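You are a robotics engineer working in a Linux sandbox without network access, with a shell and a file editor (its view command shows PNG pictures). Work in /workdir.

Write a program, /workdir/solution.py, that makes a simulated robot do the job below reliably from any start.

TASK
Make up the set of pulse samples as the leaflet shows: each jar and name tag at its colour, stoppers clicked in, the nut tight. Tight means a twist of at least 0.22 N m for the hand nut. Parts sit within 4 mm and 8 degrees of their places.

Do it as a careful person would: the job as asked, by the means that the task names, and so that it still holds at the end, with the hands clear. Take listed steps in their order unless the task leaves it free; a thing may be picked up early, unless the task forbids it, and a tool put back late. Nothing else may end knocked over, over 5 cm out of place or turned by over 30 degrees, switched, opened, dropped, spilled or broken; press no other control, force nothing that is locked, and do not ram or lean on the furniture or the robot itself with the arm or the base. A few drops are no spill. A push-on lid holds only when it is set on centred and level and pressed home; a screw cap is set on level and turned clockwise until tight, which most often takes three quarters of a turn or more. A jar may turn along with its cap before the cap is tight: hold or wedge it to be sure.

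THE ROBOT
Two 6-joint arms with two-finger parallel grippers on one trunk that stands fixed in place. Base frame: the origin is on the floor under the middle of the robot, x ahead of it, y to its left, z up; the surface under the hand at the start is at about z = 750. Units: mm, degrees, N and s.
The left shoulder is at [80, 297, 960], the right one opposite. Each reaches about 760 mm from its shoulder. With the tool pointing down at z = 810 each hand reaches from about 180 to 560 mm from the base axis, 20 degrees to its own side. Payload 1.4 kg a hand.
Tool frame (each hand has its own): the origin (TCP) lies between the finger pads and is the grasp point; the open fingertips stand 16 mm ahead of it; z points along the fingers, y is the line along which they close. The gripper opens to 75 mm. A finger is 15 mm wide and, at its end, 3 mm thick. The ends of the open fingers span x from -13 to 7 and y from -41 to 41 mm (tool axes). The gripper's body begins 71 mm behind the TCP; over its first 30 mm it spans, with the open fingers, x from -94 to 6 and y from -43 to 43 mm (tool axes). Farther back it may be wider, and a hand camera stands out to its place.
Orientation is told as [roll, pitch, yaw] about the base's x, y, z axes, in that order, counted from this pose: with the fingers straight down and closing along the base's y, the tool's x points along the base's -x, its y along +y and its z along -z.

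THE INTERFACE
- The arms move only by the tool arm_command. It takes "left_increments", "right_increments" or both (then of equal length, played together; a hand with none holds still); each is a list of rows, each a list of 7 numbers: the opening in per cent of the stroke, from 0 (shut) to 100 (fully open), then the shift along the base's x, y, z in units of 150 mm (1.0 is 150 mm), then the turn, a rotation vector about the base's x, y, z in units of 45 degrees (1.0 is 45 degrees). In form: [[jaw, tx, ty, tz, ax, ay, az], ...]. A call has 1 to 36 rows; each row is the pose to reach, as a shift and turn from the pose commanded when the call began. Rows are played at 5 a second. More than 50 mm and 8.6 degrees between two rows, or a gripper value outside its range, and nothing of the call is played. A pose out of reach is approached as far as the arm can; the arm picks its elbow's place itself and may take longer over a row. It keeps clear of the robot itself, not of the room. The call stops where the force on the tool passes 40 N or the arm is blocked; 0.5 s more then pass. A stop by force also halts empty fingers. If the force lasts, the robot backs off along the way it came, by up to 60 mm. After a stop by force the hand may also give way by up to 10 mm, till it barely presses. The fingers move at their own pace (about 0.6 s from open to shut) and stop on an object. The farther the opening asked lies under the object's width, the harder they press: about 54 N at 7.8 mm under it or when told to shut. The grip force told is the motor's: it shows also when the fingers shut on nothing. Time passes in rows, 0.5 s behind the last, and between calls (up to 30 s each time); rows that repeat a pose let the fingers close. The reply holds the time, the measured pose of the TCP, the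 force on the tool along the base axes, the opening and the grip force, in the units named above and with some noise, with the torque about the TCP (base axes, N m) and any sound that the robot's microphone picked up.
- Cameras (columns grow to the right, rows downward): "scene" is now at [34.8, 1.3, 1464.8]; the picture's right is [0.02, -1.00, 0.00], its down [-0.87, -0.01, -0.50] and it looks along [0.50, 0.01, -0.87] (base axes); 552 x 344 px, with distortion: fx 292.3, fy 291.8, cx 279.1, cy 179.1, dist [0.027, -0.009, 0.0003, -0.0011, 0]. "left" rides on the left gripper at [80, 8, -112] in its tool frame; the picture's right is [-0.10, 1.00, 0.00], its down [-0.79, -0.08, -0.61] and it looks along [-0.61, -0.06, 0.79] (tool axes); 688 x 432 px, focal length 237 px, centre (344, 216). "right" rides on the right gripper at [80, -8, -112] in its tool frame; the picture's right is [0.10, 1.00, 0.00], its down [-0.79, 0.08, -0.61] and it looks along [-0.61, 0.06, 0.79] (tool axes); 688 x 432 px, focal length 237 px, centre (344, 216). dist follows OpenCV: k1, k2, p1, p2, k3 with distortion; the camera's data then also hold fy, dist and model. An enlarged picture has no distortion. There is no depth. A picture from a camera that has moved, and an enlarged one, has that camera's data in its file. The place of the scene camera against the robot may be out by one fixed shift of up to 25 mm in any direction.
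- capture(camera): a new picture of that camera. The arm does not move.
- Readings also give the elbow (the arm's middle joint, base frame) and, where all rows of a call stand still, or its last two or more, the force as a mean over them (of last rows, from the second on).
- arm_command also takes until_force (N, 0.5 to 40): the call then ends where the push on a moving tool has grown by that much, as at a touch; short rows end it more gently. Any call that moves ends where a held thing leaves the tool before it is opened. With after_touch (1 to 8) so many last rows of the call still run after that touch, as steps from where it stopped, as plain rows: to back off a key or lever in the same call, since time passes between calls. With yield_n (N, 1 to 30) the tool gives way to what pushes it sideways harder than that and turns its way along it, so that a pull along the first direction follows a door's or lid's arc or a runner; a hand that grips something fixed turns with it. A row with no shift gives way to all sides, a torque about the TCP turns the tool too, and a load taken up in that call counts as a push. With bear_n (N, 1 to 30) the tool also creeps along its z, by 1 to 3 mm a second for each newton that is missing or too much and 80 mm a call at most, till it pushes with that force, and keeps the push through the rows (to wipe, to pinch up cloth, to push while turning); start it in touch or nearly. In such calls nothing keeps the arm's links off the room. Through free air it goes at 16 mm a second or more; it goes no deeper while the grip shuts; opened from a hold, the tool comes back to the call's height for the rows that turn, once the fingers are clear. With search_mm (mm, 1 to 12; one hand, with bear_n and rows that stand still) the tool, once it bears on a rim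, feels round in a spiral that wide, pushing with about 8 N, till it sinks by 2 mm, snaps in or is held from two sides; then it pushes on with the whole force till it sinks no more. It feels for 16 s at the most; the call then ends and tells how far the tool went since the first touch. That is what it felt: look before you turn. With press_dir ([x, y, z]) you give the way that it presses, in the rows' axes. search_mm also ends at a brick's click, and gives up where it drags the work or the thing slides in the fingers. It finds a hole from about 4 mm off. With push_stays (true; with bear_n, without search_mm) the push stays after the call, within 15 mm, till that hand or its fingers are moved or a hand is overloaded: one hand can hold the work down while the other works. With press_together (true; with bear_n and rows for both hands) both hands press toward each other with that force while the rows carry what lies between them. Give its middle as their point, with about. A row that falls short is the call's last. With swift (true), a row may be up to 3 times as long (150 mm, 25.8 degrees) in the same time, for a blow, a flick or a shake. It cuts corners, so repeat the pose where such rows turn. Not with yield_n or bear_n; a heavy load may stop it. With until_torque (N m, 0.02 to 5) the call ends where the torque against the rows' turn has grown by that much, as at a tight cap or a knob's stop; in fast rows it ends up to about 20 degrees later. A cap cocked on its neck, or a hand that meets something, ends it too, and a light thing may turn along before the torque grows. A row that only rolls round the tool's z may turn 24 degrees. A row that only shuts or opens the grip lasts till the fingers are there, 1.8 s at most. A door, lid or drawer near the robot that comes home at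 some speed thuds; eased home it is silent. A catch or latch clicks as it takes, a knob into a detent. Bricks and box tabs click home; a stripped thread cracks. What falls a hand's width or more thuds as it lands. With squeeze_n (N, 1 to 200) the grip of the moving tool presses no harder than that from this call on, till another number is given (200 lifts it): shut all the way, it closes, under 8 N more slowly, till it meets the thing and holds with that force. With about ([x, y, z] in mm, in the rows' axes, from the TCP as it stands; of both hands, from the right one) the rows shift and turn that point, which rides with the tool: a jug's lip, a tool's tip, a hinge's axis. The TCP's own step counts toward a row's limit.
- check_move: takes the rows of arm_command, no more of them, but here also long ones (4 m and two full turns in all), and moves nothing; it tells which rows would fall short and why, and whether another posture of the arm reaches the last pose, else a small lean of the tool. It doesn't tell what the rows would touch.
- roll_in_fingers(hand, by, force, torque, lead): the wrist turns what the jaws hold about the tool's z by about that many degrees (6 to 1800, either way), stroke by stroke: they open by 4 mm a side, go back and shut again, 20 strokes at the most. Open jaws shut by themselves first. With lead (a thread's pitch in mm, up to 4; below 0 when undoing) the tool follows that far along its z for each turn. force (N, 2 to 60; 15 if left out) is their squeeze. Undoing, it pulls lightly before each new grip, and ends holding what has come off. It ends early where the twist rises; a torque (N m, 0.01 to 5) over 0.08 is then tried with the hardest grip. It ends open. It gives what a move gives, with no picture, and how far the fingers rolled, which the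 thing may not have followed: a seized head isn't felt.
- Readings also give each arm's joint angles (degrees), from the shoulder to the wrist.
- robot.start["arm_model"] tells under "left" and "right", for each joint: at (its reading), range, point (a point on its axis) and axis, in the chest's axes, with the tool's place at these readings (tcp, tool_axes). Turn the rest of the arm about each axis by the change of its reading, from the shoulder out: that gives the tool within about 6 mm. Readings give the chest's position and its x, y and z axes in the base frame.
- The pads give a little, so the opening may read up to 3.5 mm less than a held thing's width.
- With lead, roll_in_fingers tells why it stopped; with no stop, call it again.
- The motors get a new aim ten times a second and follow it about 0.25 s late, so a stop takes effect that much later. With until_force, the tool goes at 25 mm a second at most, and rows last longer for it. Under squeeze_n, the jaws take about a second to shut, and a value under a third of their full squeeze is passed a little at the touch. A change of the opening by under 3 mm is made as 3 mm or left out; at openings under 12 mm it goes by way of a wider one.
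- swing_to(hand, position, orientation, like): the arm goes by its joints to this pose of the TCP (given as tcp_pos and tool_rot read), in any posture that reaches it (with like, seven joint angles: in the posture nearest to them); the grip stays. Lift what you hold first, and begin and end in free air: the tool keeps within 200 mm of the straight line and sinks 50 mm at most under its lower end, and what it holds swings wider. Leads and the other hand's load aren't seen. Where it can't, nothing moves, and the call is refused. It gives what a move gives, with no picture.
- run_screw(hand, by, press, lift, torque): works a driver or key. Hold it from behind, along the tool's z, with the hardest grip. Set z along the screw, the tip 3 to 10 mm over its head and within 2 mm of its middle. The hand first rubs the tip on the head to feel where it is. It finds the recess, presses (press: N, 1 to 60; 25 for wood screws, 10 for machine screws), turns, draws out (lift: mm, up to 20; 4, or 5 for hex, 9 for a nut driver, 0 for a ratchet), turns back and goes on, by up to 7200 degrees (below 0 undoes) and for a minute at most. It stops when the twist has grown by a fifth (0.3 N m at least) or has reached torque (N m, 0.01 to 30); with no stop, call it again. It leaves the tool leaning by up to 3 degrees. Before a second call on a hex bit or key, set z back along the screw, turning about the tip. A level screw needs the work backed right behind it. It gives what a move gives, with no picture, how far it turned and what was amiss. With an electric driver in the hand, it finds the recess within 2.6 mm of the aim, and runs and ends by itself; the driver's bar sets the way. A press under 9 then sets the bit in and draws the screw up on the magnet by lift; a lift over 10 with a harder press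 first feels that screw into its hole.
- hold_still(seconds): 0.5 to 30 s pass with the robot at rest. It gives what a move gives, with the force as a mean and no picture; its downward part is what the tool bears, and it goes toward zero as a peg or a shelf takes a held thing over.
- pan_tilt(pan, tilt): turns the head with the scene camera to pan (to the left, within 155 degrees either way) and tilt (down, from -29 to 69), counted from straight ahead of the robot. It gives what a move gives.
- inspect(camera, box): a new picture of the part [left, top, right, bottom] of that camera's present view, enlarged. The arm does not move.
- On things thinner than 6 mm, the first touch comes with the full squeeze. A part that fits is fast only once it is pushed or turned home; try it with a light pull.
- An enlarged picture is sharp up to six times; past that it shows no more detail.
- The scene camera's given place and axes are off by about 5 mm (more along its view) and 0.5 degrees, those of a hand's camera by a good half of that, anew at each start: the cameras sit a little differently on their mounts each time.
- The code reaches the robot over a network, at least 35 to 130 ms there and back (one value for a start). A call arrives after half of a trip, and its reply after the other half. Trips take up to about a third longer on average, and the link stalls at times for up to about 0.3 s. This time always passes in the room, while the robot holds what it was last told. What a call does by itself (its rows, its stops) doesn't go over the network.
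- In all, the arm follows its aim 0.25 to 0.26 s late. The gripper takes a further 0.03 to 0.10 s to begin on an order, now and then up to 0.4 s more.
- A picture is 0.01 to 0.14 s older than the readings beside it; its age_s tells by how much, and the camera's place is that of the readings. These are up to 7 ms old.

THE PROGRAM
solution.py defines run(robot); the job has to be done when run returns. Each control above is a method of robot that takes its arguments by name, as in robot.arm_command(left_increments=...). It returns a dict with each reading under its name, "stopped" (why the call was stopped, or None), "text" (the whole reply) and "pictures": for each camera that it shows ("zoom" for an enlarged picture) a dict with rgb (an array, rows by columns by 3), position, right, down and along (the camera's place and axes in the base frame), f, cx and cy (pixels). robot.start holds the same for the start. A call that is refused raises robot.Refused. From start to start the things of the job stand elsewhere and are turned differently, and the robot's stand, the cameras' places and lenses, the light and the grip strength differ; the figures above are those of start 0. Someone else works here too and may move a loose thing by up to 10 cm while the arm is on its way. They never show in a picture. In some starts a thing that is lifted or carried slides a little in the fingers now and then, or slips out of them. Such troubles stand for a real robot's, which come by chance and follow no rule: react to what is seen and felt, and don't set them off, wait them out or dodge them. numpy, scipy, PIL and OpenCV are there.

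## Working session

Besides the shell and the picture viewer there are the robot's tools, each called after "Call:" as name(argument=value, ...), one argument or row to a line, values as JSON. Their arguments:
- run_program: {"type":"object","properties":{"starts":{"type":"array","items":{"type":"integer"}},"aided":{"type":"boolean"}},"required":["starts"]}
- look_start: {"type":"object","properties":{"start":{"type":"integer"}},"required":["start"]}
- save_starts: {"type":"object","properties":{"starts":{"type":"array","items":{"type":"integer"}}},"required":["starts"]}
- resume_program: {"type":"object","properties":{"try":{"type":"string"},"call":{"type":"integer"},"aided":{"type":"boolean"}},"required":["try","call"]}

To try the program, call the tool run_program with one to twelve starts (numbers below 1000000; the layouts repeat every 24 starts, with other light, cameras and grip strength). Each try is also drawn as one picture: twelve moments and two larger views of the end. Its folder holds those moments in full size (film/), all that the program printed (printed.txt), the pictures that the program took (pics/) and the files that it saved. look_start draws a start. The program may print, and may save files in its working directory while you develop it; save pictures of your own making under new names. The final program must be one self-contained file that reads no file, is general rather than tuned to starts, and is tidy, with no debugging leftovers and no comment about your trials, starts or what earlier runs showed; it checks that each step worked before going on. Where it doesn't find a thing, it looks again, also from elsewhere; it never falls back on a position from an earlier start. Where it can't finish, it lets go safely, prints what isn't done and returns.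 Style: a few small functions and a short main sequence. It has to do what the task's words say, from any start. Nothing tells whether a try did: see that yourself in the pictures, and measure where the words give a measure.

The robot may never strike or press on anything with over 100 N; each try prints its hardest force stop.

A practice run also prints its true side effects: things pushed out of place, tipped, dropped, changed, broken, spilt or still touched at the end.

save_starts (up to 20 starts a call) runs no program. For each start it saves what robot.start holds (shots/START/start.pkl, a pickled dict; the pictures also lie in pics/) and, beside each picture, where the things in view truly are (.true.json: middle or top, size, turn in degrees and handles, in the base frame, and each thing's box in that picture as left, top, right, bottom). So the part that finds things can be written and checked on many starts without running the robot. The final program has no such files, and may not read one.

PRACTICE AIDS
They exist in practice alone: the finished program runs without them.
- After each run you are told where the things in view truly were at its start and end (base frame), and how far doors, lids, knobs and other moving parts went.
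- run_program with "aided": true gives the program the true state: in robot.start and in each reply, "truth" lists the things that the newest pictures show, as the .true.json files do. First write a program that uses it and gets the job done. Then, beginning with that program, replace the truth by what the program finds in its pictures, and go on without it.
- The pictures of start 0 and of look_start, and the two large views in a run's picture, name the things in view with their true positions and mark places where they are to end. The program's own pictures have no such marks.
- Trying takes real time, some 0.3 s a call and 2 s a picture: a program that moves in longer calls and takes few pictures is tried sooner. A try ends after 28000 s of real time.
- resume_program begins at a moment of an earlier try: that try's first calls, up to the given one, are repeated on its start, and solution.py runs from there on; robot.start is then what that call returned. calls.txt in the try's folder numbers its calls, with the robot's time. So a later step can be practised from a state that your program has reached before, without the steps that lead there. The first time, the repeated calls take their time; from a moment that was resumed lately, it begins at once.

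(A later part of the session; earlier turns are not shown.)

```bash
cd /workdir && cat src/b_vision.py && cat src/b_z_parts.py
```

```text
# ---------------------------------------------------------------- pictures

def shade(name):
    return np.log(np.array(RGB[name]) + 12.0)


def tint(colours):
    return colours @ (np.eye(3) - 1 / 3).astype(colours.dtype)


def log_colour(picture):
    return cv2.GaussianBlur(np.log(picture["rgb"].astype(np.float32) + 12), (0, 0), 0.7)


def balance_of(picture):
    """What has to be added to a picture's log colour to give the mat its proper colour."""
    offsets = shade("mat") - log_colour(picture)[::4, ::4].reshape(-1, 3)
    greenish = offsets[np.abs(offsets @ [1, -1, 0] - 0.06) < 0.13]
    return np.median(greenish, 0) if len(greenish) > 100 else np.zeros(3)


def camera_pose(picture):
    return frame([picture["right"], picture["down"], picture["along"]], picture["position"])


def project(lens, points):
    """Pixels of points given in the camera's frame."""
    x, y = np.moveaxis(points[..., :2] / np.maximum(points[..., 2:], 1.0), -1, 0)
    if "dist" in lens:
        k1, k2, p1, p2, k3 = lens["dist"]
        r = np.minimum(x * x + y * y, 2.5)
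        g = 1 + k1 * r + k2 * r ** 2 + k3 * r ** 3
        x, y = x * g + 2 * p1 * x * y + p2 * (r + 2 * x * x), y * g + p1 * (r + 2 * y * y) + 2 * p2 * x * y
    return np.stack([x * lens["f"] + lens["cx"], y * lens.get("fy", lens["f"]) + lens["cy"]], -1) - 0.5


def enlarge(robot, camera, middle, zoom):
    """An enlarged picture around a point given in the camera's frame."""
    lens = robot.start["pictures"][camera]
    size = np.array(lens["rgb"].shape[1::-1])
    half = size / zoom / 2
    centre = np.clip(project(lens, middle), half, size - half)
    box = [int(round(v)) for v in np.r_[centre - half, centre + half]]
    return robot.inspect(camera=camera, box=box)["pictures"]["zoom"]


def finger_back(z):
    """How far the wedge of a finger reaches along the tool's x."""
    return np.interp(z, [-48, -35, -14, 16], [-94, -68, -38, -7])


def finger_thickness(z):
    return np.interp(z, [-48, -12, 16], [22, 7, 2.5])


class View:
    """A picture in log colour with its camera's pose; for a hand camera also the tool's pose and opening."""

    def __init__(self, picture, camera, balance=0.0, tool=None, opening=0.0):
        self.lens, self.camera, self.tool, self.opening = picture, camera, tool, opening
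        self.image = (log_colour(picture) + balance).astype(np.float32)
        self.eye, self.inward, self.faces = camera[:3, 3], inverse(camera), {}

    def face(self, colour):
        """A map of how far each pixel has this colour, in light or in shade."""
        if colour not in self.faces:
            seen, wanted = tint(self.image), tint(shade(colour)).astype(np.float32)
            light = self.image.mean(-1) - shade("mat").mean()
            if colour == "black":
                member = np.exp(-((seen - wanted) ** 2).sum(-1) / 0.03) * np.clip((-0.2 - light) / 0.25, 0, 1)
            elif colour == "white":
                member = np.interp(np.linalg.norm(seen - wanted, axis=-1), [0.05, 0.12], [1, 0])
                member = np.maximum(member * np.clip((0.4 + light) / 0.25, 0, 1), member ** 0.3 * (light > 0.4))
            else:
                along = seen @ wanted / (wanted @ wanted)
                across = ((seen - along[..., None] * wanted) ** 2).sum(-1) / (wanted @ wanted + 0.1)
                member = np.exp(-across / 0.06) * np.interp(along, [0.5, 0.7, 1.8, 2.2], [0, 1, 1, 0])
            self.faces[colour] = member.astype(np.float32)
        return self.faces[colour]

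    def pixels(self, points):
        return project(self.lens, apply(self.inward, points))

    def scale(self, point):
        """Pixels to the millimetre at a point."""
        return self.lens["f"] / max(apply(self.inward, point)[2], 30.0)

    def sample(self, pixels, image=None):
        image = self.image if image is None else image
        grid = pixels.astype(np.float32)
        return cv2.remap(image, grid[..., 0], grid[..., 1], cv2.INTER_LINEAR, borderMode=cv2.BORDER_REPLICATE)

    def shows(self, points):
        """Which points are inside the picture and not behind the gripper."""
        pixels = self.pixels(points)
        seen = (pixels > 3).all(-1) & (pixels < np.array(self.image.shape[1::-1]) - 4).all(-1)
        seen &= apply(self.inward, points)[..., 2] > 20
        if self.tool is not None:
            eye, ends = apply(inverse(self.tool), self.eye), apply(inverse(self.tool), points)
            for level in (-90, -75, -62, -50, -40, -30, -22, -15, -8, -2, 4, 9, 13, 17):
                share = (level - eye[2]) / np.maximum(ends[..., 2] - eye[2], 1e-3)
                x, y, _ = np.moveaxis(eye + share[..., None] * (ends - eye), -1, 0)
                side = np.abs(y) - self.opening / 2
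                solid = (side > 1.5) & (side < finger_thickness(level) + 3) if level > -60 else side < 25
                seen &= ~(solid & (share < 1) & (x < 8) & (x > finger_back(level) - 2))
        return seen


# ---------------------------------------------------------------- outlines and their fit

def arc(centre, radius, count, first=0.0, last=360.0, outward=1):
    """Edge points, each with its tangent and the way out of the face that it bounds."""
    angle = np.radians(first + (last - first) * (np.arange(count) + 0.5) / count)
    ray = np.c_[np.cos(angle), np.sin(angle), 0 * angle]
    return np.stack([np.array(centre) + radius * ray, np.cross([0, 0, 1], ray), outward * ray], 1)


def line(first, last, outward, count):
    first, along = np.array(first, float), np.subtract(last, first)
    return np.array([(first + along * (k + 0.5) / count, along / np.linalg.norm(along), outward)
                     for k in range(count)])


def between(edges, inside, outside):
    """Edges with the change of colour that is to be met across them."""
    change = np.broadcast_to(shade(outside) - shade(inside), (len(edges), 1, 3))
    return np.concatenate([edges, change], 1)


def flanks(radius, low, high, eye):
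    """The two upright edges of a cylinder as an eye sees it."""
    toward, spread = np.arctan2(eye[1], eye[0]), np.arccos(min(radius / np.hypot(*eye[:2]), 1))
    rays = [np.array([np.cos(angle), np.sin(angle), 0]) for angle in (toward - spread, toward + spread)]
    return np.concatenate([line(radius * ray + [0, 0, low], radius * ray + [0, 0, high], ray, int(high - low) // 2 + 1)
                           for ray in rays])


def turned_outline(profile, eye, creases):
    """The silhouette, or all edges in sight, of a turned body with this profile of (radius, height) pairs."""
    corners = np.array([(0, 0), *profile, (0, profile[-1][1])], float)
    steps = np.diff(corners, axis=0)
    normals = steps[:, ::-1] * [1, -1] / np.linalg.norm(steps, axis=1)[:, None]
    parts = [flanks(r, low + 0.5, high - 0.5, eye) for (r, low), (s, high) in zip(profile, profile[1:]) if r == s]
    for (radius, height), (outward, upward) in zip(profile, normals[:-1] + normals[1:]):
        parts.append(arc((0, 0, height), radius, int(3 * radius), outward=outward))
        parts[-1][:, 2, 2] = upward
    edges = np.concatenate(parts)
    beside = edges[:, 0] + 0.25 * edges[:, 2]
    rays = (beside - eye) / np.linalg.norm(beside - eye, axis=1)[:, None]
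    spots = beside + np.arange(-35, 0.1 if creases else 35, 0.5)[:, None, None] * rays
    inside = np.hypot(spots[..., 0], spots[..., 1]) < np.interp(spots[..., 2], *corners[1:-1].T[::-1], 0, 0)
    return edges[~inside.any(0)]


def block_outline(low, high, eye, corner, creases):
    """The silhouette, or all edges in sight, of a block between two corners; the edges' ends are left out."""
    bounds, parts = np.array([low, high], float), []
    facing = [eye < bounds[0], eye > bounds[1]]
    for axis, (a, b) in enumerate(((1, 2), (0, 2), (0, 1))):
        length = high[axis] - low[axis] - 2 * corner
        for i, j in np.ndindex(2, 2):
            if 0 < int(facing[i][a]) + int(facing[j][b]) < 2 + creases and length > 0:
                ends, outward = bounds + [[corner], [-corner]], np.zeros(3)
                ends[:, a], ends[:, b], outward[[a, b]] = bounds[i, a], bounds[j, b], (2 * i - 1, 2 * j - 1)
                parts.append(line(*ends, outward, int(2.5 * length ** 0.6)))
    return np.concatenate(parts)


def tray_outline():
    parts = [between(line((34.4, -212, 0), (34.4, 212, 0), (1, 0, 0), 50), "wood", "mat"),
             between(line((-60.9, -212, -0.9), (-60.9, 212, -0.9), (-1, 0, 0), 60), "wood", "flank")]
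    for colour, y in POCKET_Y.items():
        parts += [between(arc((0, y, 0), 30.85, 48), colour, "wood"),
                  between(arc((0, y, 0.1), 25.15, 24), "wood", colour)]
        for s in (1, -1):
            x, end = SLOT_X + 3.2 * s, y + 22.85 * s
            parts += [between(line((x, y - 20, -0.7), (x, y + 20, -0.7), (s, 0, 0), 10), "slot", "wood"),
                      between(line((-48, end, -0.7), (-44, end, -0.7), (0, s, 0), 3), "slot", "wood")]
    parts += [between(line((-52, 221.8 * s, -0.5), (26, 221.8 * s, -0.5), (0, s, 0), 16), "wood", "mat")
              for s in (1, -1)]
    return np.concatenate(parts)


def finger_outline():
    """The outline of the fully opened fingers, in the tool's frame."""
    parts = []
    for s in (1, -1):
        parts += [line((5.5, 40.9 * s, 14), (5.5, 45.1 * s, -9.5), (0, s, 0), 14),
                  line((5.5, 46.1 * s, -13.1), (5.3, 57.2 * s, -39.3), (0, s, 0), 14),
                  line((5.5, 39.3 * s, 15.9), (5.5, 40.2 * s, 15.9), (0, 0, 1), 4),
                  line((-8.7, 38.1 * s, 14.6), (-37, 39.6 * s, -13.4), (0, -s, 0), 14)]
    return between(np.concatenate(parts), "finger", "mat")


TRAY = tray_outline()


def drawn(view, outline, where):
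    """Pixels, outward normals in the picture and visibility of an outline at a pose."""
    points = apply(where, outline[:, 0])
    pixels = view.pixels(points)
    along, out = (view.pixels(points + 0.1 * outline[:, k] @ where[:3, :3].T) - pixels for k in (1, 2))
    normals = np.c_[along[:, 1], -along[:, 0]]
    normals *= np.sign((normals * out).sum(1, keepdims=True)) / (np.linalg.norm(normals, axis=1)[:, None] + 1e-12)
    return pixels, normals, view.shows(points)


def likeness(change, wanted):
    """How much of the wanted change of colour a change holds, less what it holds besides."""
    size = np.linalg.norm(wanted, axis=-1)
    along = (change * wanted).sum(-1) / size
    return (along - np.sqrt(np.maximum((change ** 2).sum(-1) - along ** 2, 0))) / size


def contrast(change):
    return np.sqrt((change ** 2).sum(-1) + 5 * (tint(change) ** 2).sum(-1))


def stepping_out(change, inner, outer):
    """How well a change of colour fits the edge of a face, given how far either side has the face's colour."""
    return np.tanh(contrast(change) / 0.45) * inner * (1 - 0.5 * outer)


def find_edges(view, pixels, normals, wanted, reach, face=None):
    """Where the edge lies along each normal, and whether it is a clear one.

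    An edge is a step out of a face, given a map of its colour; else the wanted change of colour; else any step.
    """
    steps = np.arange(-2 * int(reach + 3), 2 * int(reach + 3) + 1) / 2
    spots = pixels[:, None] + steps[:, None] * normals[:, None]
    profile = view.sample(spots)
    change = profile[:, 6:] - profile[:, :-6]
    if face is not None:
        member = view.sample(spots, face)
        score = stepping_out(change, member[:, :-6], member[:, 6:])
    elif wanted.size:
        score = np.minimum(likeness(change, wanted), 1.2)
    else:
        score = contrast(change)
        score = np.tanh(score / 0.16 - 0.3) * (score == cv2.dilate(score, np.ones((1, 7))))
    best = np.argmax(score * (1 - 0.3 * (steps[3:-3] / reach) ** 2), 1)
    rows = np.arange(len(best))
    slope = (np.diff(np.exp(profile), axis=1) * change[rows, best][:, None]).sum(2)
    middles = steps[:-1] + 0.25
    weight = np.maximum(slope, 0) ** 2 * (np.abs(middles - steps[best + 3][:, None]) < 2.1)
    return (weight * middles).sum(1) / (weight.sum(1) + 1e-9), score[rows, best] > 0.2


def fit(view, outline, guess, spread, reaches=(8, 5, 3, 2), face=None, start=None):
    """The pose at which an outline lies on the picture's edges, and the share and number of points that do.

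    spread tells how far each of the guess's six freedoms may be off (mm, degrees), in the thing's own axes.
    """
    stiffness = (0.5 / (np.array(spread, float) * [1, 1, 1, DEG, DEG, DEG])) ** 2
    where, good, seen = guess if start is None else start, np.zeros(0), np.zeros(0)
    for reach in reaches:
        pixels, normals, seen = drawn(view, outline, where)
        if seen.sum() < 10:
            return guess, 0.0, 0
        offset, clear = find_edges(view, pixels[seen], normals[seen], outline[seen, 3:], reach, face)
        targets = (pixels[seen] + offset[:, None] * normals[seen])[clear]
        normals, points = normals[seen][clear], outline[seen, 0][clear]
        for _ in range(4):
            now = view.pixels(apply(where, points))
            error = ((targets - now) * normals).sum(1)
            pull = np.transpose([((view.pixels(apply(where, points + 0.1 * axis)) - now) * normals).sum(1) * 10
                                 for axis in np.eye(3)])
            rows = np.c_[pull, np.cross(points, pull)]
            weight = 1 / (1 + (error / (0.25 * reach)) ** 2) ** 2
            drift = inverse(guess) @ where
            step = np.linalg.solve(rows.T @ (rows * weight[:, None]) + np.diag(stiffness),
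                                   rows.T @ (error * weight) - stiffness * np.r_[drift[:3, 3], rotvec(drift)])
            where = where @ pose(step[:3], step[3:])
        good = np.abs(error) < 0.45 * reach
    return where, good.sum() / seen.sum(), int(good.sum())


def scores(view, outline, poses, face=None):
    """How well an outline lies on the picture's edges at each of these poses."""
    middle = poses[len(poses) // 2]
    _, normals, seen = drawn(view, outline, middle)
    if seen.sum() < 10:
        return np.zeros(len(poses))
    keep = np.flatnonzero(seen)[::seen.sum() // (240 if outline.shape[1] > 3 else 80) + 1]
    pixels = view.pixels(outline[keep, 0] @ poses[:, :3, :3].transpose(0, 2, 1) + poses[:, None, :3, 3])
    offset = normals[keep] * max(1.7, 1.3 * view.scale(middle[:3, 3]))
    inner, outer = pixels - offset, pixels + offset
    change = view.sample(outer) - view.sample(inner)
    if face is not None:
        return stepping_out(change, view.sample(inner, face), view.sample(outer, face)).mean(1)
    if outline.shape[1] > 3:
        return np.clip(likeness(change, outline[keep, 3]), 0, 0.6).mean(1)
    along = offset[:, ::-1] * [1, -1]
    grain = contrast(view.sample(pixels + along) - view.sample(pixels - along))
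    return np.tanh((contrast(change) - grain) / 0.25).mean(1)


def best_of(view, outline, poses, face=None):
    """The one of these poses at which an outline lies best on the picture's edges, and its score."""
    score = scores(view, outline, poses, face)
    return poses[score.argmax()], score.max()


def around(guess, xs=(0,), ys=(0,), zs=(0,), turns=((0, 0, 0),)):
    """Poses on a grid round a guess, in its own axes."""
    shifts = np.stack(np.meshgrid(xs, ys, zs, indexing="ij"), -1).reshape(-1, 3)
    poses = np.repeat([pose(turn=turn) for turn in turns], len(shifts), 0)
    poses[:, :3, 3] = np.tile(shifts, (len(turns), 1))
    return guess @ poses


def span(half, step):
    return np.arange(-(half // step), half // step + 1) * step


def swivel(view, outline, guess, reach):
    """The guess, turned about the camera by up to reach degrees to where the outline matches best."""
    grid, found = span(reach, 160 / view.lens["f"]) * DEG, []
    for roll in span(reach, 1.5) * DEG:
        turns = np.array([pose(turn=(a, b, roll)) for a in grid for b in grid])
        found.append(best_of(view, outline, view.camera @ turns @ view.inward @ guess))
    return max(found, key=lambda entry: entry[1])[0]


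def shuffle(view, outline, guess):
    """The guess, moved over the table to where the outline matches best."""
    turns = [(0, 0, turn * DEG) for turn in span(3, 1)]
    return best_of(view, outline, around(guess, span(20, 2), span(20, 2), turns=turns))[0]


# ---------------------------------------------------------------- the parts

def solid(where, half_x, half_y, radius, top):
    """An obstacle: an upright block with round corners that reaches up to top over a pose."""
    return [*where[:2, 3], yaw_of(where), half_x, half_y, radius, where[2, 3] + top]


class Part:
    """A part of the set. Its class tells its shape, how it is held and how it is fitted."""

    round, zoom, aim_zoom, weight = True, 2.8, 2.0, 0.0
    loose, leeway = (2, 2, 1, 3, 3, 0.01), 1.8
    roughly = (0,)  # turns (degrees) to try when looking for it

    def __init__(self, name, colour, home):
        self.name, self.colour, self.home = name, colour, home
        self.pose, self.done = None, False

    def outline(self, eye, close, held):
        return turned_outline(self.profile, eye, close)

    def solids(self, where):
        return [solid(where, 0, 0, radius, top) for radius, top in self.tiers]

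    def grip(self, tilt, heading=0.0, lean=0.0, along=0.0):
        """The tool's pose in the part's frame, with the pads on the part and the fingertips over its ledge."""
        turn = pose(turn=(0, -lean * DEG, 0)) @ pointing((0, 0, 0), heading * DEG, tilt * DEG) @ at(z=-PAD)
        tips = apply(turn, [(x, 0, 16) for x in (-7, 6)])
        return at(0, along, max(self.waist, self.ledge + 1.7 - tips[:, 2].min())) @ turn

    def grips(self, side):
        """The ways to hold it, each after its cost."""
        return [(abs(tilt - 15) ** 1.5 / 12, self.grip(tilt))
                for tilt in (15, 10, 20, 5, 25, 0, 30, 35, 40, 44, 48, 52, 55)]

    def underside(self):
        """Points round its foot."""
        _, _, _, half_x, half_y, radius, _ = self.solids(np.eye(4))[0]
        return np.array([(x, y, 0) for x in (-half_x - radius, 0, half_x + radius)
                         for y in np.linspace(-1, 1, int(half_y) // 10 + 3) * (half_y + radius)])

    def stand(self, where):
        """What it is kept on, as obstacles."""
        return []

    def find(self, view, guess, reach):
        """Its pose, standing within reach of a guess, and a score for how clear it is; by its colour from afar."""
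        poses = around(guess, span(reach, 2), span(reach, 2), turns=[(0, 0, turn * DEG) for turn in self.roughly])
        face, pixel = view.face(self.colour), view.scale(guess[:3, 3])
        where, _ = best_of(view, self.outline(apply(inverse(guess), view.eye), False, False), poses, face)
        outline = self.outline(apply(inverse(where), view.eye), False, False)
        spread = (5, 5, 0.3, 0.05, 0.05, 0.01 if self.round else 5)
        where, _, _ = fit(view, outline, where, spread, (2 + 1.5 * pixel, 2 + 0.6 * pixel, 2), face)
        return where, best_of(view, outline, where[None], face)[1]

    def locate(self, view, guess, spread, poses, held=False):
        """Its pose in a close view, fitted from the likeliest of these poses, and the share of its edges that show."""
        score = scores(view, self.outline(apply(inverse(guess), view.eye), True, held), poses)
        pixel, found = view.scale(guess[:3, 3]), []
        places = view.pixels(poses[:, :3, 3] + poses[:, :3, 2] * self.height / 2)
        while len(found) < 8 and score.max() > -1:
            start = poses[score.argmax()]
            score[np.linalg.norm(places - places[score.argmax()], axis=1) < 1.2 * pixel] = -1
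            outline = self.outline(apply(inverse(start), view.eye), True, held)
            found.append(fit(view, outline, guess, spread, (2 + 1.2 * pixel, 2 + 0.6 * pixel, 3, 2.5), start=start)[:2])
        return max(found, key=lambda entry: entry[1])

    def spot(self, view, guess, reach):
        """Its pose and score in a close view, where it stands upright within reach of a guess."""
        turns = [(0, 0, turn * DEG / 2) for turn in self.roughly]
        poses = around(guess, span(reach, 2), span(reach, 2), span(4, 2), turns)
        return self.locate(view, guess, (8, 8, 1, 0.1, 0.1, 0.01 if self.round else 8), poses)


class Jar(Part):
    tiers, width, height, foot = ((22.5, 50), (18, 62)), 45, 62, 0
    rank, clear, room = 3, 0.28, 14
    waist, ledge, play, entry, weight, leeway = 35, 0, 7, 12, 0.8, 5

    def outline(self, eye, close, held):
        toward = np.arctan2(eye[1], eye[0]) / DEG
        rims = [arc((0, 0, height), 22.5, 36, toward - 72, toward + 72) for height in (29.5, 45.2)]
        rims[0][:, 2], rims[1][:, 2] = (0, 0, -1), (0, 0, 1)
        mouth = [arc((0, 0, 62), 18.25, 48), arc((0, 0, 62), 14.5, 40)] if close else []
        return np.concatenate([*rims, *mouth, flanks(22.5, 30.5, 44.4, eye), flanks(22.5, 31, 44, eye)])


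class Stopper(Part):
    profile = ((13.2, 0.5), (13.9, 1.6), (13.9, 9), (18.25, 9), (18.25, 12.5), (10.9, 12.8), (10.9, 26.8), (8.1, 29.6))
    tiers, width, height, foot = ((18.5, 13), (10.8, 30)), 21.6, 30, 0
    rank, clear, room = 2, 0.55, 10
    waist, ledge, play, entry = 22, 13.5, 7, 9


class Nut(Part):
    profile = ((10, 0), (10, 4), (16, 4), (16, 14))
    tiers, width, height, foot = ((16, 14),), 32, 14, 0
    rank, clear, room = 4, 0.35, 10
    waist, ledge, play, entry = 9, 1.5, 7, 18


class Tag(Part):
    round, roughly, loose = False, (-8, 0, 8), (2, 1, 1, 1, 3, 3)
    width, height, foot = 44, 36, 4
    rank, clear, room = 1, 0.5, 1
    waist, ledge, play, entry, leeway = 27, 14, 5, 12, 3

    def outline(self, eye, close, held):
        edges = block_outline((-2.5, -21.4, 0.7 if held else 14), (2.5, 21.4, 35.3), eye, 1, close)
        return edges if held else edges[edges[:, 0, 2] > 14.1]

    def solids(self, where):
        return [solid(where, 2.5, 22, 0, 36)]

    def stand(self, where):
        return [solid(where, 20, 33, 0, 13)]


class Bar(Part):
    round, roughly, loose, zoom, aim_zoom = False, (-1, 0, 1), (2, 3, 2, 3, 8, 2), 1.5, 1.5
    width, height, foot = 40, 10, 14
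    rank, clear, room = 0, 0.4, 0
    waist, ledge, play, entry, weight = 5, -9, 5, 28, 1.0

    def outline(self, eye, close, held):
        holes = [arc((0, y, 10), 13.4, 24, outward=-1) for y in POCKET_Y.values()]
        return np.concatenate([block_outline((-20, -212, 0), (20, 212, 10), eye, 7, close), *holes,
                               arc((0, 0, 10), 4.9, 16, outward=-1)])

    def solids(self, where):
        return [solid(where, 20, 212, 0, 10)]

    def grips(self, side):
        return sorted([(abs(tilt - 20) / 6 + max(lean - 8, 0) ** 2 / 25 + along / 12,
                        self.grip(tilt, -90 * side, lean, along * side))
                       for tilt in (10, 20, 30, 40) for lean in (0, 8, 12, 16, 20, 24) for along in (0, 18, 36, 55, 83, 116)],
                      key=lambda entry: entry[0])

    def stand(self, where):
        return [solid(where @ at(y=y), 30, 7, 0, 6) for y in (-82, 82)]
```

```bash
cd /workdir && cat src/d_scene.py src/e_bench.py src/f_plan.py src/g_carry.py
```

```text
# ---------------------------------------------------------------- the scene camera

def table_grid(height, step):
    """Points of a level grid over the whole work area."""
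    xs, ys = np.arange(190, 830, step), np.arange(-720, 760, step)
    return np.stack(np.broadcast_arrays(xs[:, None], ys[None], float(height)), -1)


def patches(view, mask, height):
    """The patches of a mask, laid onto a level plane; each is a list of points, the largest comes first."""
    grid = table_grid(height, 2.0)
    laid = (view.sample(view.pixels(grid), mask.astype(np.float32)) > 0.5) & view.shows(grid)
    laid = cv2.morphologyEx(laid.astype(np.uint8), cv2.MORPH_CLOSE, np.ones((3, 3)))
    rims = sorted(cv2.findContours(laid, cv2.RETR_EXTERNAL, cv2.CHAIN_APPROX_NONE)[0], key=cv2.contourArea)
    return [grid[cv2.drawContours(0 * laid, [rim], 0, 1, -1) > 0][:, :2] for rim in rims[:-4:-1] if len(rim) > 60]


def lengthwise(patch, height):
    """The pose in the middle of a long patch, with y along it."""
    across = np.linalg.eigh(np.cov(patch.T))[1][:, 0]
    return at(*patch.mean(0), height, np.arctan2(across[1] * np.sign(across[0]), abs(across[0])))


def distances(solids, points):
    """The distance of each point (rows) from each obstacle (columns); below zero inside it."""
    x, y, yaw, half_x, half_y, radius, top = np.transpose(solids)
    dx, dy = points[:, :1] - x, points[:, 1:2] - y
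    beside = np.hypot(np.maximum(np.abs(dx * np.cos(yaw) + dy * np.sin(yaw)) - half_x, 0),
                      np.maximum(np.abs(dy * np.cos(yaw) - dx * np.sin(yaw)) - half_y, 0)) - radius
    return np.maximum(beside, points[:, 2:] - top)


def clearest(views, point):
    """The view that has this point nearest to its middle."""
    return min(views, key=lambda view: np.abs(2 * view.pixels(point) / view.image.shape[1::-1] - 1).max())


def hunt(views, part, free):
    """The best place for a part on the free cells of the table's grid, and its score."""
    grid = table_grid(TABLE + part.foot + 0.7 * part.height, 4.0)
    share = np.max([view.sample(view.pixels(grid), view.face(part.colour)) * view.shows(grid) for view in views], 0)
    share = cv2.GaussianBlur(share * free, (0, 0), 2.0)
    found = [(None, 0.0)]
    for point in grid[(share > 0.2) & (share == cv2.dilate(share, np.ones((9, 9))))]:
        where, score = part.find(clearest(views, point), at(*point[:2], TABLE + part.foot), 28)
        cell = np.clip(np.round((where[:2, 3] - grid[0, 0, :2]) / 4).astype(int), 0, np.array(free.shape) - 1)
        found.append((where, score * free[tuple(cell)]))
    return max(found, key=lambda entry: entry[1])


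def table_top(view):
    """Which cells of the table's grid lie on the mat."""
    grid = table_grid(TABLE, 4.0)
    mat = np.linalg.norm(tint(view.image) - tint(shade("mat")), axis=-1) < 0.06
    hull = cv2.convexHull(((patches(view, mat, TABLE)[0] - grid[0, 0, :2])[:, ::-1] / 4).astype(np.int32))
    return cv2.erode(cv2.fillConvexPoly(np.zeros(grid.shape[:2], np.uint8), hull, 1), np.ones((5, 5))) > 0


def leaflet(view, tray):
    """The leaflet as an obstacle: a wall over the front edge of the white patch behind the tray."""
    paper = (view.face("white") > 0.3) & (view.image.mean(-1) > shade("mat").mean() + 0.15)
    for patch in patches(view, paper, TABLE):
        if len(patch) > 2000 and abs(patch[:, 1].mean() - tray[1, 3]) < 350 and patch[:, 0].mean() > tray[0, 3]:
            hull = cv2.convexHull(patch.astype(np.float32))[:, 0]
            edges = np.stack([hull, np.roll(hull, 1, 0)], 1)
            front = max(edges, key=lambda e: abs(e[0, 1] - e[1, 1]) * (e[:, 0].mean() < patch[:, 0].mean()))
            wall = lengthwise(np.linspace(*front, 3), TABLE)
            places = apply(inverse(wall), np.c_[patch, 0 * patch[:, 0]])
            sides = np.percentile(places[places[:, 0] < 25, 1], [0, 100])
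            return [solid(wall @ at(100, sides.mean()), 100, np.ptp(sides) / 2, 0, 330)]
    return []


class Head:
    """The scene camera, with the error of its given pose as far as the tray reveals it."""

    def __init__(self, robot):
        self.robot = robot
        self.shift, self.twist, self.balance = np.eye(4), np.eye(4), 0.0
        self.camera = camera_pose(robot.start["pictures"]["scene"])

    def look(self, point=None, zoom=1.0):
        if point is None:
            picture = self.robot.capture(camera="scene")["pictures"]["scene"]
            self.balance = balance_of(picture)
        else:
            picture = enlarge(self.robot, "scene", apply(inverse(self.camera), point), zoom)
        self.camera = self.shift @ camera_pose(picture) @ self.twist
        return View(picture, self.camera, self.balance)

    def find_tray(self, last):
        """The tray's pose, from the long wood-coloured patch and then from its rings and slots."""
        view = self.look()
        wood = patches(view, tint(view.image) @ np.float32([1, 0, -1]) > 0.45, TRAY_TOP)
        guesses = [lengthwise(patch, TRAY_TOP) @ at(16, -8) for patch in wood]
        for guess in guesses if last is None else [last, *guesses]:
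            view = self.look(guess[:3, 3], 2.6)
            if last is None:
                guess, spread = swivel(view, TRAY, guess, 3), (30, 30, 20, 0.4, 0.4, 5)
            else:
                guess, spread = shuffle(view, TRAY, guess), (10, 10, 0.1, 0.01, 0.01, 3)
            seen, share, _ = fit(view, TRAY, guess, spread, (6, 4, 3, 2, 2))
            if share > (0.45 if last is None else 0.25):
                return seen
        return None

    def align(self, seen):
        """Takes the tray as level and at its true height, which corrects the camera; returns its pose."""
        tray = at(*seen[:2, 3], TRAY_TOP, yaw_of(seen))
        given = inverse(self.shift) @ self.camera @ inverse(self.twist)
        self.camera = tray @ inverse(seen) @ self.camera
        self.shift = pose(self.camera[:3, 3] - given[:3, 3])
        self.twist = inverse(self.shift @ given) @ self.camera
        return tray


# ---------------------------------------------------------------- the bench

class Bench:
    """The robot and all that it knows about the things before it."""

    def __init__(self, robot):
        self.robot, self.head = robot, Head(robot)
        self.arms = [Arm(robot, "left"), Arm(robot, "right")]
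        self.jars = [Jar(f"{c} jar", c, at(0, y, POCKET_FLOOR)) for c, y in POCKET_Y.items()]
        self.stoppers = [Stopper(f"stopper of the {jar.name}", "white", raised(jar.home, 53)) for jar in self.jars]
        self.tags = [Tag(f"{c} name tag", c, at(SLOT_X, y, SLOT_FLOOR)) for c, y in POCKET_Y.items()]
        self.bar, self.nut = Bar("keeper bar", "brown", at(z=54)), Nut("hand nut", "black", at(z=64))
        self.parts = [*self.jars, *self.stoppers, *self.tags, self.bar, self.nut]
        self.tray, self.fixtures = None, []

    def solids(self, *without):
        """All obstacles but the table and these parts."""
        result = [solid(self.tray @ at(x=-13), 48, 222, 0, 0), solid(self.tray, 0, 0, 8, 54),
                  solid(self.tray, 0, 0, 4, 82), solid(at(), 182, 435, 0, 875),
                  *(solid(at(*arm.points[0]), 0, 0, 60, 200) for arm in self.arms), *self.fixtures]
        for part in self.parts:
            if part.pose is not None and part not in without:
                result += part.solids(part.pose)
        return np.array(result)

    def free(self, margin):
        """Which cells of the table's grid have this much room round them."""
        grid = table_grid(0, 4.0)
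        return self.table & (distances(self.solids(), grid.reshape(-1, 3)).min(1).reshape(grid.shape[:2]) > margin)

    def survey(self):
        """Clears the scene camera's view and finds the tray and the parts."""
        for arm in self.arms:
            arm.park()
        seen = self.head.find_tray(self.tray)
        if seen is None:
            raise Trouble("the tray is not to be seen")
        self.tray = self.head.align(seen) if self.tray is None else seen
        wide = self.head.look()
        self.read(wide, [self.head.look(np.array([x, y, TABLE]), 2.6) for x in (320, 600) for y in (430, 0, -430)])

    def read(self, wide, views):
        """Finds the parts that are not yet in place: where they were last seen, or else anywhere on the table."""
        first = not self.fixtures
        if first:
            self.table, self.fixtures = table_top(wide), leaflet(wide, self.tray)
        lost = []
        for part in self.parts:
            if part.done:
                part.pose = self.tray @ part.home
            elif part.pose is not None:
                part.pose, score = part.find(clearest(views, part.pose[:3, 3]), part.pose, 6)
                if score < part.clear:
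                    part.pose = None
            if part.pose is None:
                lost.append(part)
        for part in sorted(lost, key=lambda p: (p.rank, p.colour in ("black", "white"), p.colour)):
            if part is self.bar:
                guesses = [lengthwise(patch, TABLE + part.foot) for patch in patches(wide, wide.face("brown") > 0.4, 772)]
                found = [part.find(clearest(views, guess[:3, 3]), guess, 14) for guess in guesses]
                where, score = max([(None, 0.0), *found], key=lambda entry: entry[1])
            else:
                where, score = hunt(views, part, self.free(part.room))
            if score > part.clear:
                part.pose = where
                self.fixtures += part.stand(where)


# ---------------------------------------------------------------- planning

def gripper_points(opening):
    """Points on the outside of the fingers, the gripper's body and its camera, in the tool's frame."""
    points = [(x, side * (opening / 2 + thickness), z) for z in np.linspace(-60, 16, 20) for side in (1, -1)
              for x in np.linspace(max(finger_back(z), -94), 6, int((6 - finger_back(z)) / 9) + 2)
              for thickness in (0, finger_thickness(z))]
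    points += [(x, y, -62) for x in np.linspace(-94, 6, 9) for y in np.linspace(-45, 45, 9)]
    points += [(x, y, z) for x in (-94, 8) for y in np.linspace(-45, 45, 7) for z in (-85, -110, -135)]
    points += [(x, y, z) for x, z in ((25, -122), (45, -120), (68, -117), (80, -110), (91, -103), (106, -123))
               for y in (-22, -8, 8, 22)]
    return np.array(points)


def strain(arm, tool):
    """How awkward a pose is for the arm; infinite where it, or the air over it, is out of reach."""
    joints, short = arm.solve(tool)
    if short > 0.1 or (np.minimum(joints - arm.limits[:, 0], arm.limits[:, 1] - joints) < 5 * DEG).any():
        return np.inf
    above, short = arm.solve(raised(tool, max(25, 865 - tool[2, 3])), joints)
    elbow = min(joints[2], above[2] + 10 * DEG) / DEG
    return np.inf if short > 0.1 or elbow < 22 else max(45 - elbow, 0) ** 2 / 80 + (joints[5] / DEG / 60) ** 2


def crowding(solids, points):
    """The cost of how near these points come to the obstacles and the table; infinite if they touch."""
    room = np.r_[distances(solids, points).min(0), points[:, 2].min() - TABLE + 0.5]
    return np.inf if room.min() < 1 else (np.maximum(8 - room, 0) ** 2).sum() / 5


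def stance(arm, part, grip, where, solids, points):
    """The cost of holding a part at a pose, and that pose; a round part is turned as suits best."""
    best = (np.inf, where)
    near = solids[distances(solids, np.array([[*where[:2, 3], 0]]))[0] < 200]
    near = near if len(near) else solids[:1]
    for turn in (0, 15, -15, 30, -30, 45, -45, 60, -60, 80, -80, 100, -100) if part.round else (0,):
        turned = at(*where[:3, 3], arm.heading(where[:3, 3]) + turn * DEG) if part.round else where
        cost = crowding(near, apply(turned @ grip, points))
        if cost + (turn / 70) ** 2 < best[0]:
            best = min(best, (cost + strain(arm, turned @ grip), turned), key=lambda entry: entry[0])
    return best


def best_carry(bench, part, start, goal, limit=np.inf):
    """The cheapest way to take a part from one pose to another: (cost, arm, grip, start, goal), or None."""
    solids, points, best = bench.solids(part), gripper_points(part.width + 2 * part.play), None
    for arm in bench.arms:
        for cost, grip in part.grips(arm.side):
            ends = []
            for where in (goal, start):
                if cost < limit:
                    more, turned = stance(arm, part, grip, where, solids, points)
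                    cost, ends = cost + more, [turned] + ends
            if cost < limit:
                limit, best = cost, (cost, arm, grip, *ends)
    return best


def rests(bench, part):
    """Places where a part may be set down between two holds."""
    if isinstance(part, Tag):
        slots = [bench.tray @ tag.home for tag in bench.tags]
        return [slot for slot in slots if distances(bench.solids(), raised(slot, 20)[None, :3, 3]).min() > 3]
    spots = table_grid(TABLE, 4.0)[bench.free(60)]
    aims = [(300, 0), (330, np.clip(part.pose[1, 3], -150, 150))] if part.round and len(spots) else []
    return [at(*spots[np.linalg.norm(spots[:, :2] - aim, axis=1).argmin()]) for aim in aims]


def plan(bench, part):
    """The next carry for a part: to its place or, where that is awkward, to a rest on the way."""
    goal = bench.tray @ part.home
    best = best_carry(bench, part, part.pose, goal)
    limit = best[0] - RELAY_COST if best else np.inf
    for rest in rests(bench, part) if limit > 0 else []:
        if np.linalg.norm(gap(rest, part.pose)[:2]) > 50 and np.linalg.norm(gap(rest, goal)[:2]) > 5:
            first = best_carry(bench, part, part.pose, rest, limit)
            second = first and best_carry(bench, part, rest, goal, limit - first[0])
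            if second:
                limit, best = first[0] + second[0], first
    if not best:
        raise Trouble(f"no hand can get at the {part.name}")
    return best[1:]


# ---------------------------------------------------------------- carrying

def travel(bench, arm, goal, part, opening, held=None):
    """Takes the tool up, across and down to a pose, no higher than the things under its way call for."""
    for other in bench.arms:
        if other is not arm:
            other.park()
    if arm.parked:
        arm.swing(arm.nearest(raised(goal, 950 - goal[2, 3])))
    points, solids, start = gripper_points(max(opening, arm.width))[::2], bench.solids(), arm.tool()
    if held is not None:
        points, solids = np.r_[points, apply(held, part.underside())], bench.solids(part)
    step, level = gap(start, goal) * [1, 1, 0, 1, 1, 1], min(start[2, 3], goal[2, 3])
    for share in np.linspace(0, 1, int(np.linalg.norm(step[:2]) / 15 + np.linalg.norm(step[3:]) / 0.15) + 2):
        spots = apply(moved(start, share * step), points)
        tops = np.where(distances(solids, spots * [1, 1, 0]) < 14, solids[:, -1], TABLE)
        level = max(level, start[2, 3] + (np.where(tops > 900, TABLE, tops).max(1) - spots[:, 2]).max() + 26)
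    ways = [arm.nearest(raised(end, level - end[2, 3])) for end in (start, goal) if level > end[2, 3] + 2]
    arm.jaw = arm.jaw if held is not None else min(opening / 0.75, 100)
    arm.move(*ways, goal)


def sight(arm, part, where, reach):
    """Where the hand camera sees a standing part, within reach of where it is thought to be."""
    seen, share = part.spot(arm.look(apply(where, (0, 0, part.height / 2)), part.zoom), where, reach)
    if share < 0.55:
        raise Trouble(f"the {part.name} is not where it was")
    return seen


def in_hand(arm, part, view, held):
    """The part's pose in the tool's frame, allowing for a slide between the fingers."""
    guess, pads, yaw = view.tool @ held, view.tool @ at(z=PAD), 0.01 if part.round else 3
    seen, share = part.locate(view, guess, (0.5, 0.5, 0.5, 0.4, 0.1, yaw), guess[None], held=True)
    ray = (guess[:3, 3] - view.eye) / np.linalg.norm(guess[:3, 3] - view.eye)
    seen[:3, 3] -= ray * (ray @ gap(guess, seen)[:3])
    if share < 0.7:
        poses = around(pads, span(12, 2), (0,), span(12, 2), [(0, turn * DEG, 0) for turn in span(15, 3)])
        slid, more = part.locate(view, guess, (3, 1, 3, 1, 3, yaw), poses @ inverse(pads) @ guess, held=True)
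        if more > share + 0.1:
            seen, share = slid, more
    if share < 0.45 or arm.width < part.width - 6:
        raise Trouble(f"the {part.name} is not in the hand")
    return inverse(view.tool) @ seen


def pick(bench, arm, part, grip, start):
    """Takes hold of a part and lifts it clear; returns its pose in the tool's frame."""
    over = part.height + 12 - apply(grip, (6, 0, 16))[2]
    travel(bench, arm, raised(start @ grip, over), part, part.width + 2 * part.play)
    start = part.pose = sight(arm, part, start, 12)
    if np.linalg.norm(gap(arm.tool(), start @ grip)[:2]) > 3:
        arm.move(raised(start @ grip, over - 4), pace=10, hold=2)
    arm.move(raised(start @ grip, 1), pace=8)
    arm.trim(start @ grip, np.eye(4), 2, part.leeway)
    start = sight(arm, part, start, 4)
    DEBUG("   at grip", gap(start @ grip, arm.tool())[:3])
    if arm.tool()[2, 3] > (start @ grip)[2, 3] + part.leeway + 2:
        raise Trouble(f"the fingers do not get down round the {part.name}")
    arm.open_to(0)
    if not -5 < arm.width - part.width < 3.5:
        raise Trouble(f"the fingers have not got the {part.name} (opening {arm.width} mm)")
    held = inverse(arm.tool()) @ start
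    held[1, 3] -= apply(held, apply(grip, (0, 0, PAD)))[1]
    arm.load = part.weight
    arm.move(raised(arm.tool(), 22), pace=7, hold=0)
    return held


def take_aim(bench, arm, part, held, goal):
    """Looks at the held part and at its place in one picture; returns the part's hold and that place."""
    view = arm.look(apply(arm.tool() @ held, (0, 0, -5)), part.aim_zoom)
    held = in_hand(arm, part, view, held)
    if goal[2, 3] > TABLE + 1:
        tray, _, count = fit(view, TRAY, bench.tray, (3, 3, 1, 0.15, 0.15, 0.5), (12, 8, 5, 3, 2))
        DEBUG("   tray", gap(bench.tray, tray) / np.repeat([1, DEG], 3), count)
        if count < 40:
            raise Trouble("the tray is not where it was")
        goal = tray @ inverse(bench.tray) @ goal
        if isinstance(part, Stopper):
            jar, guess = bench.jars[bench.stoppers.index(part)], raised(goal, -53)
            seen, share = jar.locate(view, guess, (2, 2, 0.02, 0.1, 0.1, 0.01), around(guess, span(2, 1), span(2, 1)))
            if share > 0.45:
                goal = at(*gap(guess, seen)[:3]) @ goal
    return held, goal


def hover(arm, held, mouth):
    """The tool's pose from which the shoulder alone takes a held part down to a pose."""
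    joints = arm.solve(mouth @ inverse(held))[0]
    return arm.tool(joints - 8 * arm.dip(joints)[0])


def over(arm, held, goal):
    """How far a held part is over a pose."""
    return (arm.tool() @ held)[2, 3] - goal[2, 3]


def enter(arm, part, held, mouth):
    """Lines a held part up with the mouth of its place and lowers it in; True if it went in."""
    arm.trim(mouth, held, 0.6, angle=3 if part.round else 0.5)
    turn, slope = arm.dip(arm.joints)
    command = arm.bearing(arm.joints + turn * (over(arm, held, mouth) + 5)) + np.sign(turn) * arm.friction.mean(0)
    command[3:] = arm.aim[3:]
    arm.play([arm.aim + (command - arm.aim) * min(k / 7, 1) for k in range(2, 11)])
    e = gap(mouth, arm.tool() @ held)
    DEBUG('   dipped', e[:3], (e[:3] + slope * e[2])[:2])
    for strength in (3, 4.5):
        if over(arm, held, mouth) > -2.5:
            command = command + turn * 2
            arm.rock(command, arm.WRIST, strength)
            DEBUG('   rocked', gap(mouth, arm.tool() @ held)[:3])
    return over(arm, held, mouth) < -2.5


def let_go(arm, part):
    arm.load = 0.0
    arm.open_to(part.width + 2 * part.play)
    arm.move(arm.nearest(raised(arm.tool(), part.height + 12 - part.waist)), pace=9, hold=2)


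def put(bench, arm, part, held, goal):
    """Carries a held part to a pose, seats it there and lets go."""
    entry = part.entry if goal[2, 3] > TABLE + 1 else 0
    travel(bench, arm, hover(arm, held, raised(goal, entry)), part, part.width, held)
    for attempt in range(5):
        held, aim = take_aim(bench, arm, part, held, goal)
        error = gap(arm.tool(), hover(arm, held, raised(aim, entry)))
        DEBUG('   hover error', error[:3], error[3:] / DEG)
        if np.linalg.norm(error[:2]) < 7 and error[2] < 5 and np.linalg.norm(error[3:5]) < 3 * DEG:
            if not entry or enter(arm, part, held, raised(aim, entry)):
                break
            arm.move(raised(arm.tool(), 8), pace=4, hold=0)
        arm.move(hover(arm, held, raised(aim, entry)), pace=6)
    else:
        raise Trouble(f"the {part.name} does not go in")
    arm.move(raised(aim, -3) @ inverse(held), pace=4, free=False)
    DEBUG('   lowered', gap(aim, arm.tool() @ held)[:3])
    if isinstance(part, Stopper) and entry:
        for force in (8, 14, 20, 26, 32):
            reply = arm.press(force)
            DEBUG('   pressed', force, gap(aim, arm.tool() @ held)[:3], [k for k in reply if k not in arm.robot.start], reply['text'][-150:] if 'click' in reply['text'] else '')
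            if 'click' in reply['text']:
                break
    else:
        arm.press(5)
        DEBUG('   pressed', gap(aim, arm.tool() @ held)[:3])
    let_go(arm, part)
    part.pose = sight(arm, part, aim, 4)
    DEBUG("   rests", gap(aim, part.pose)[:3])
```

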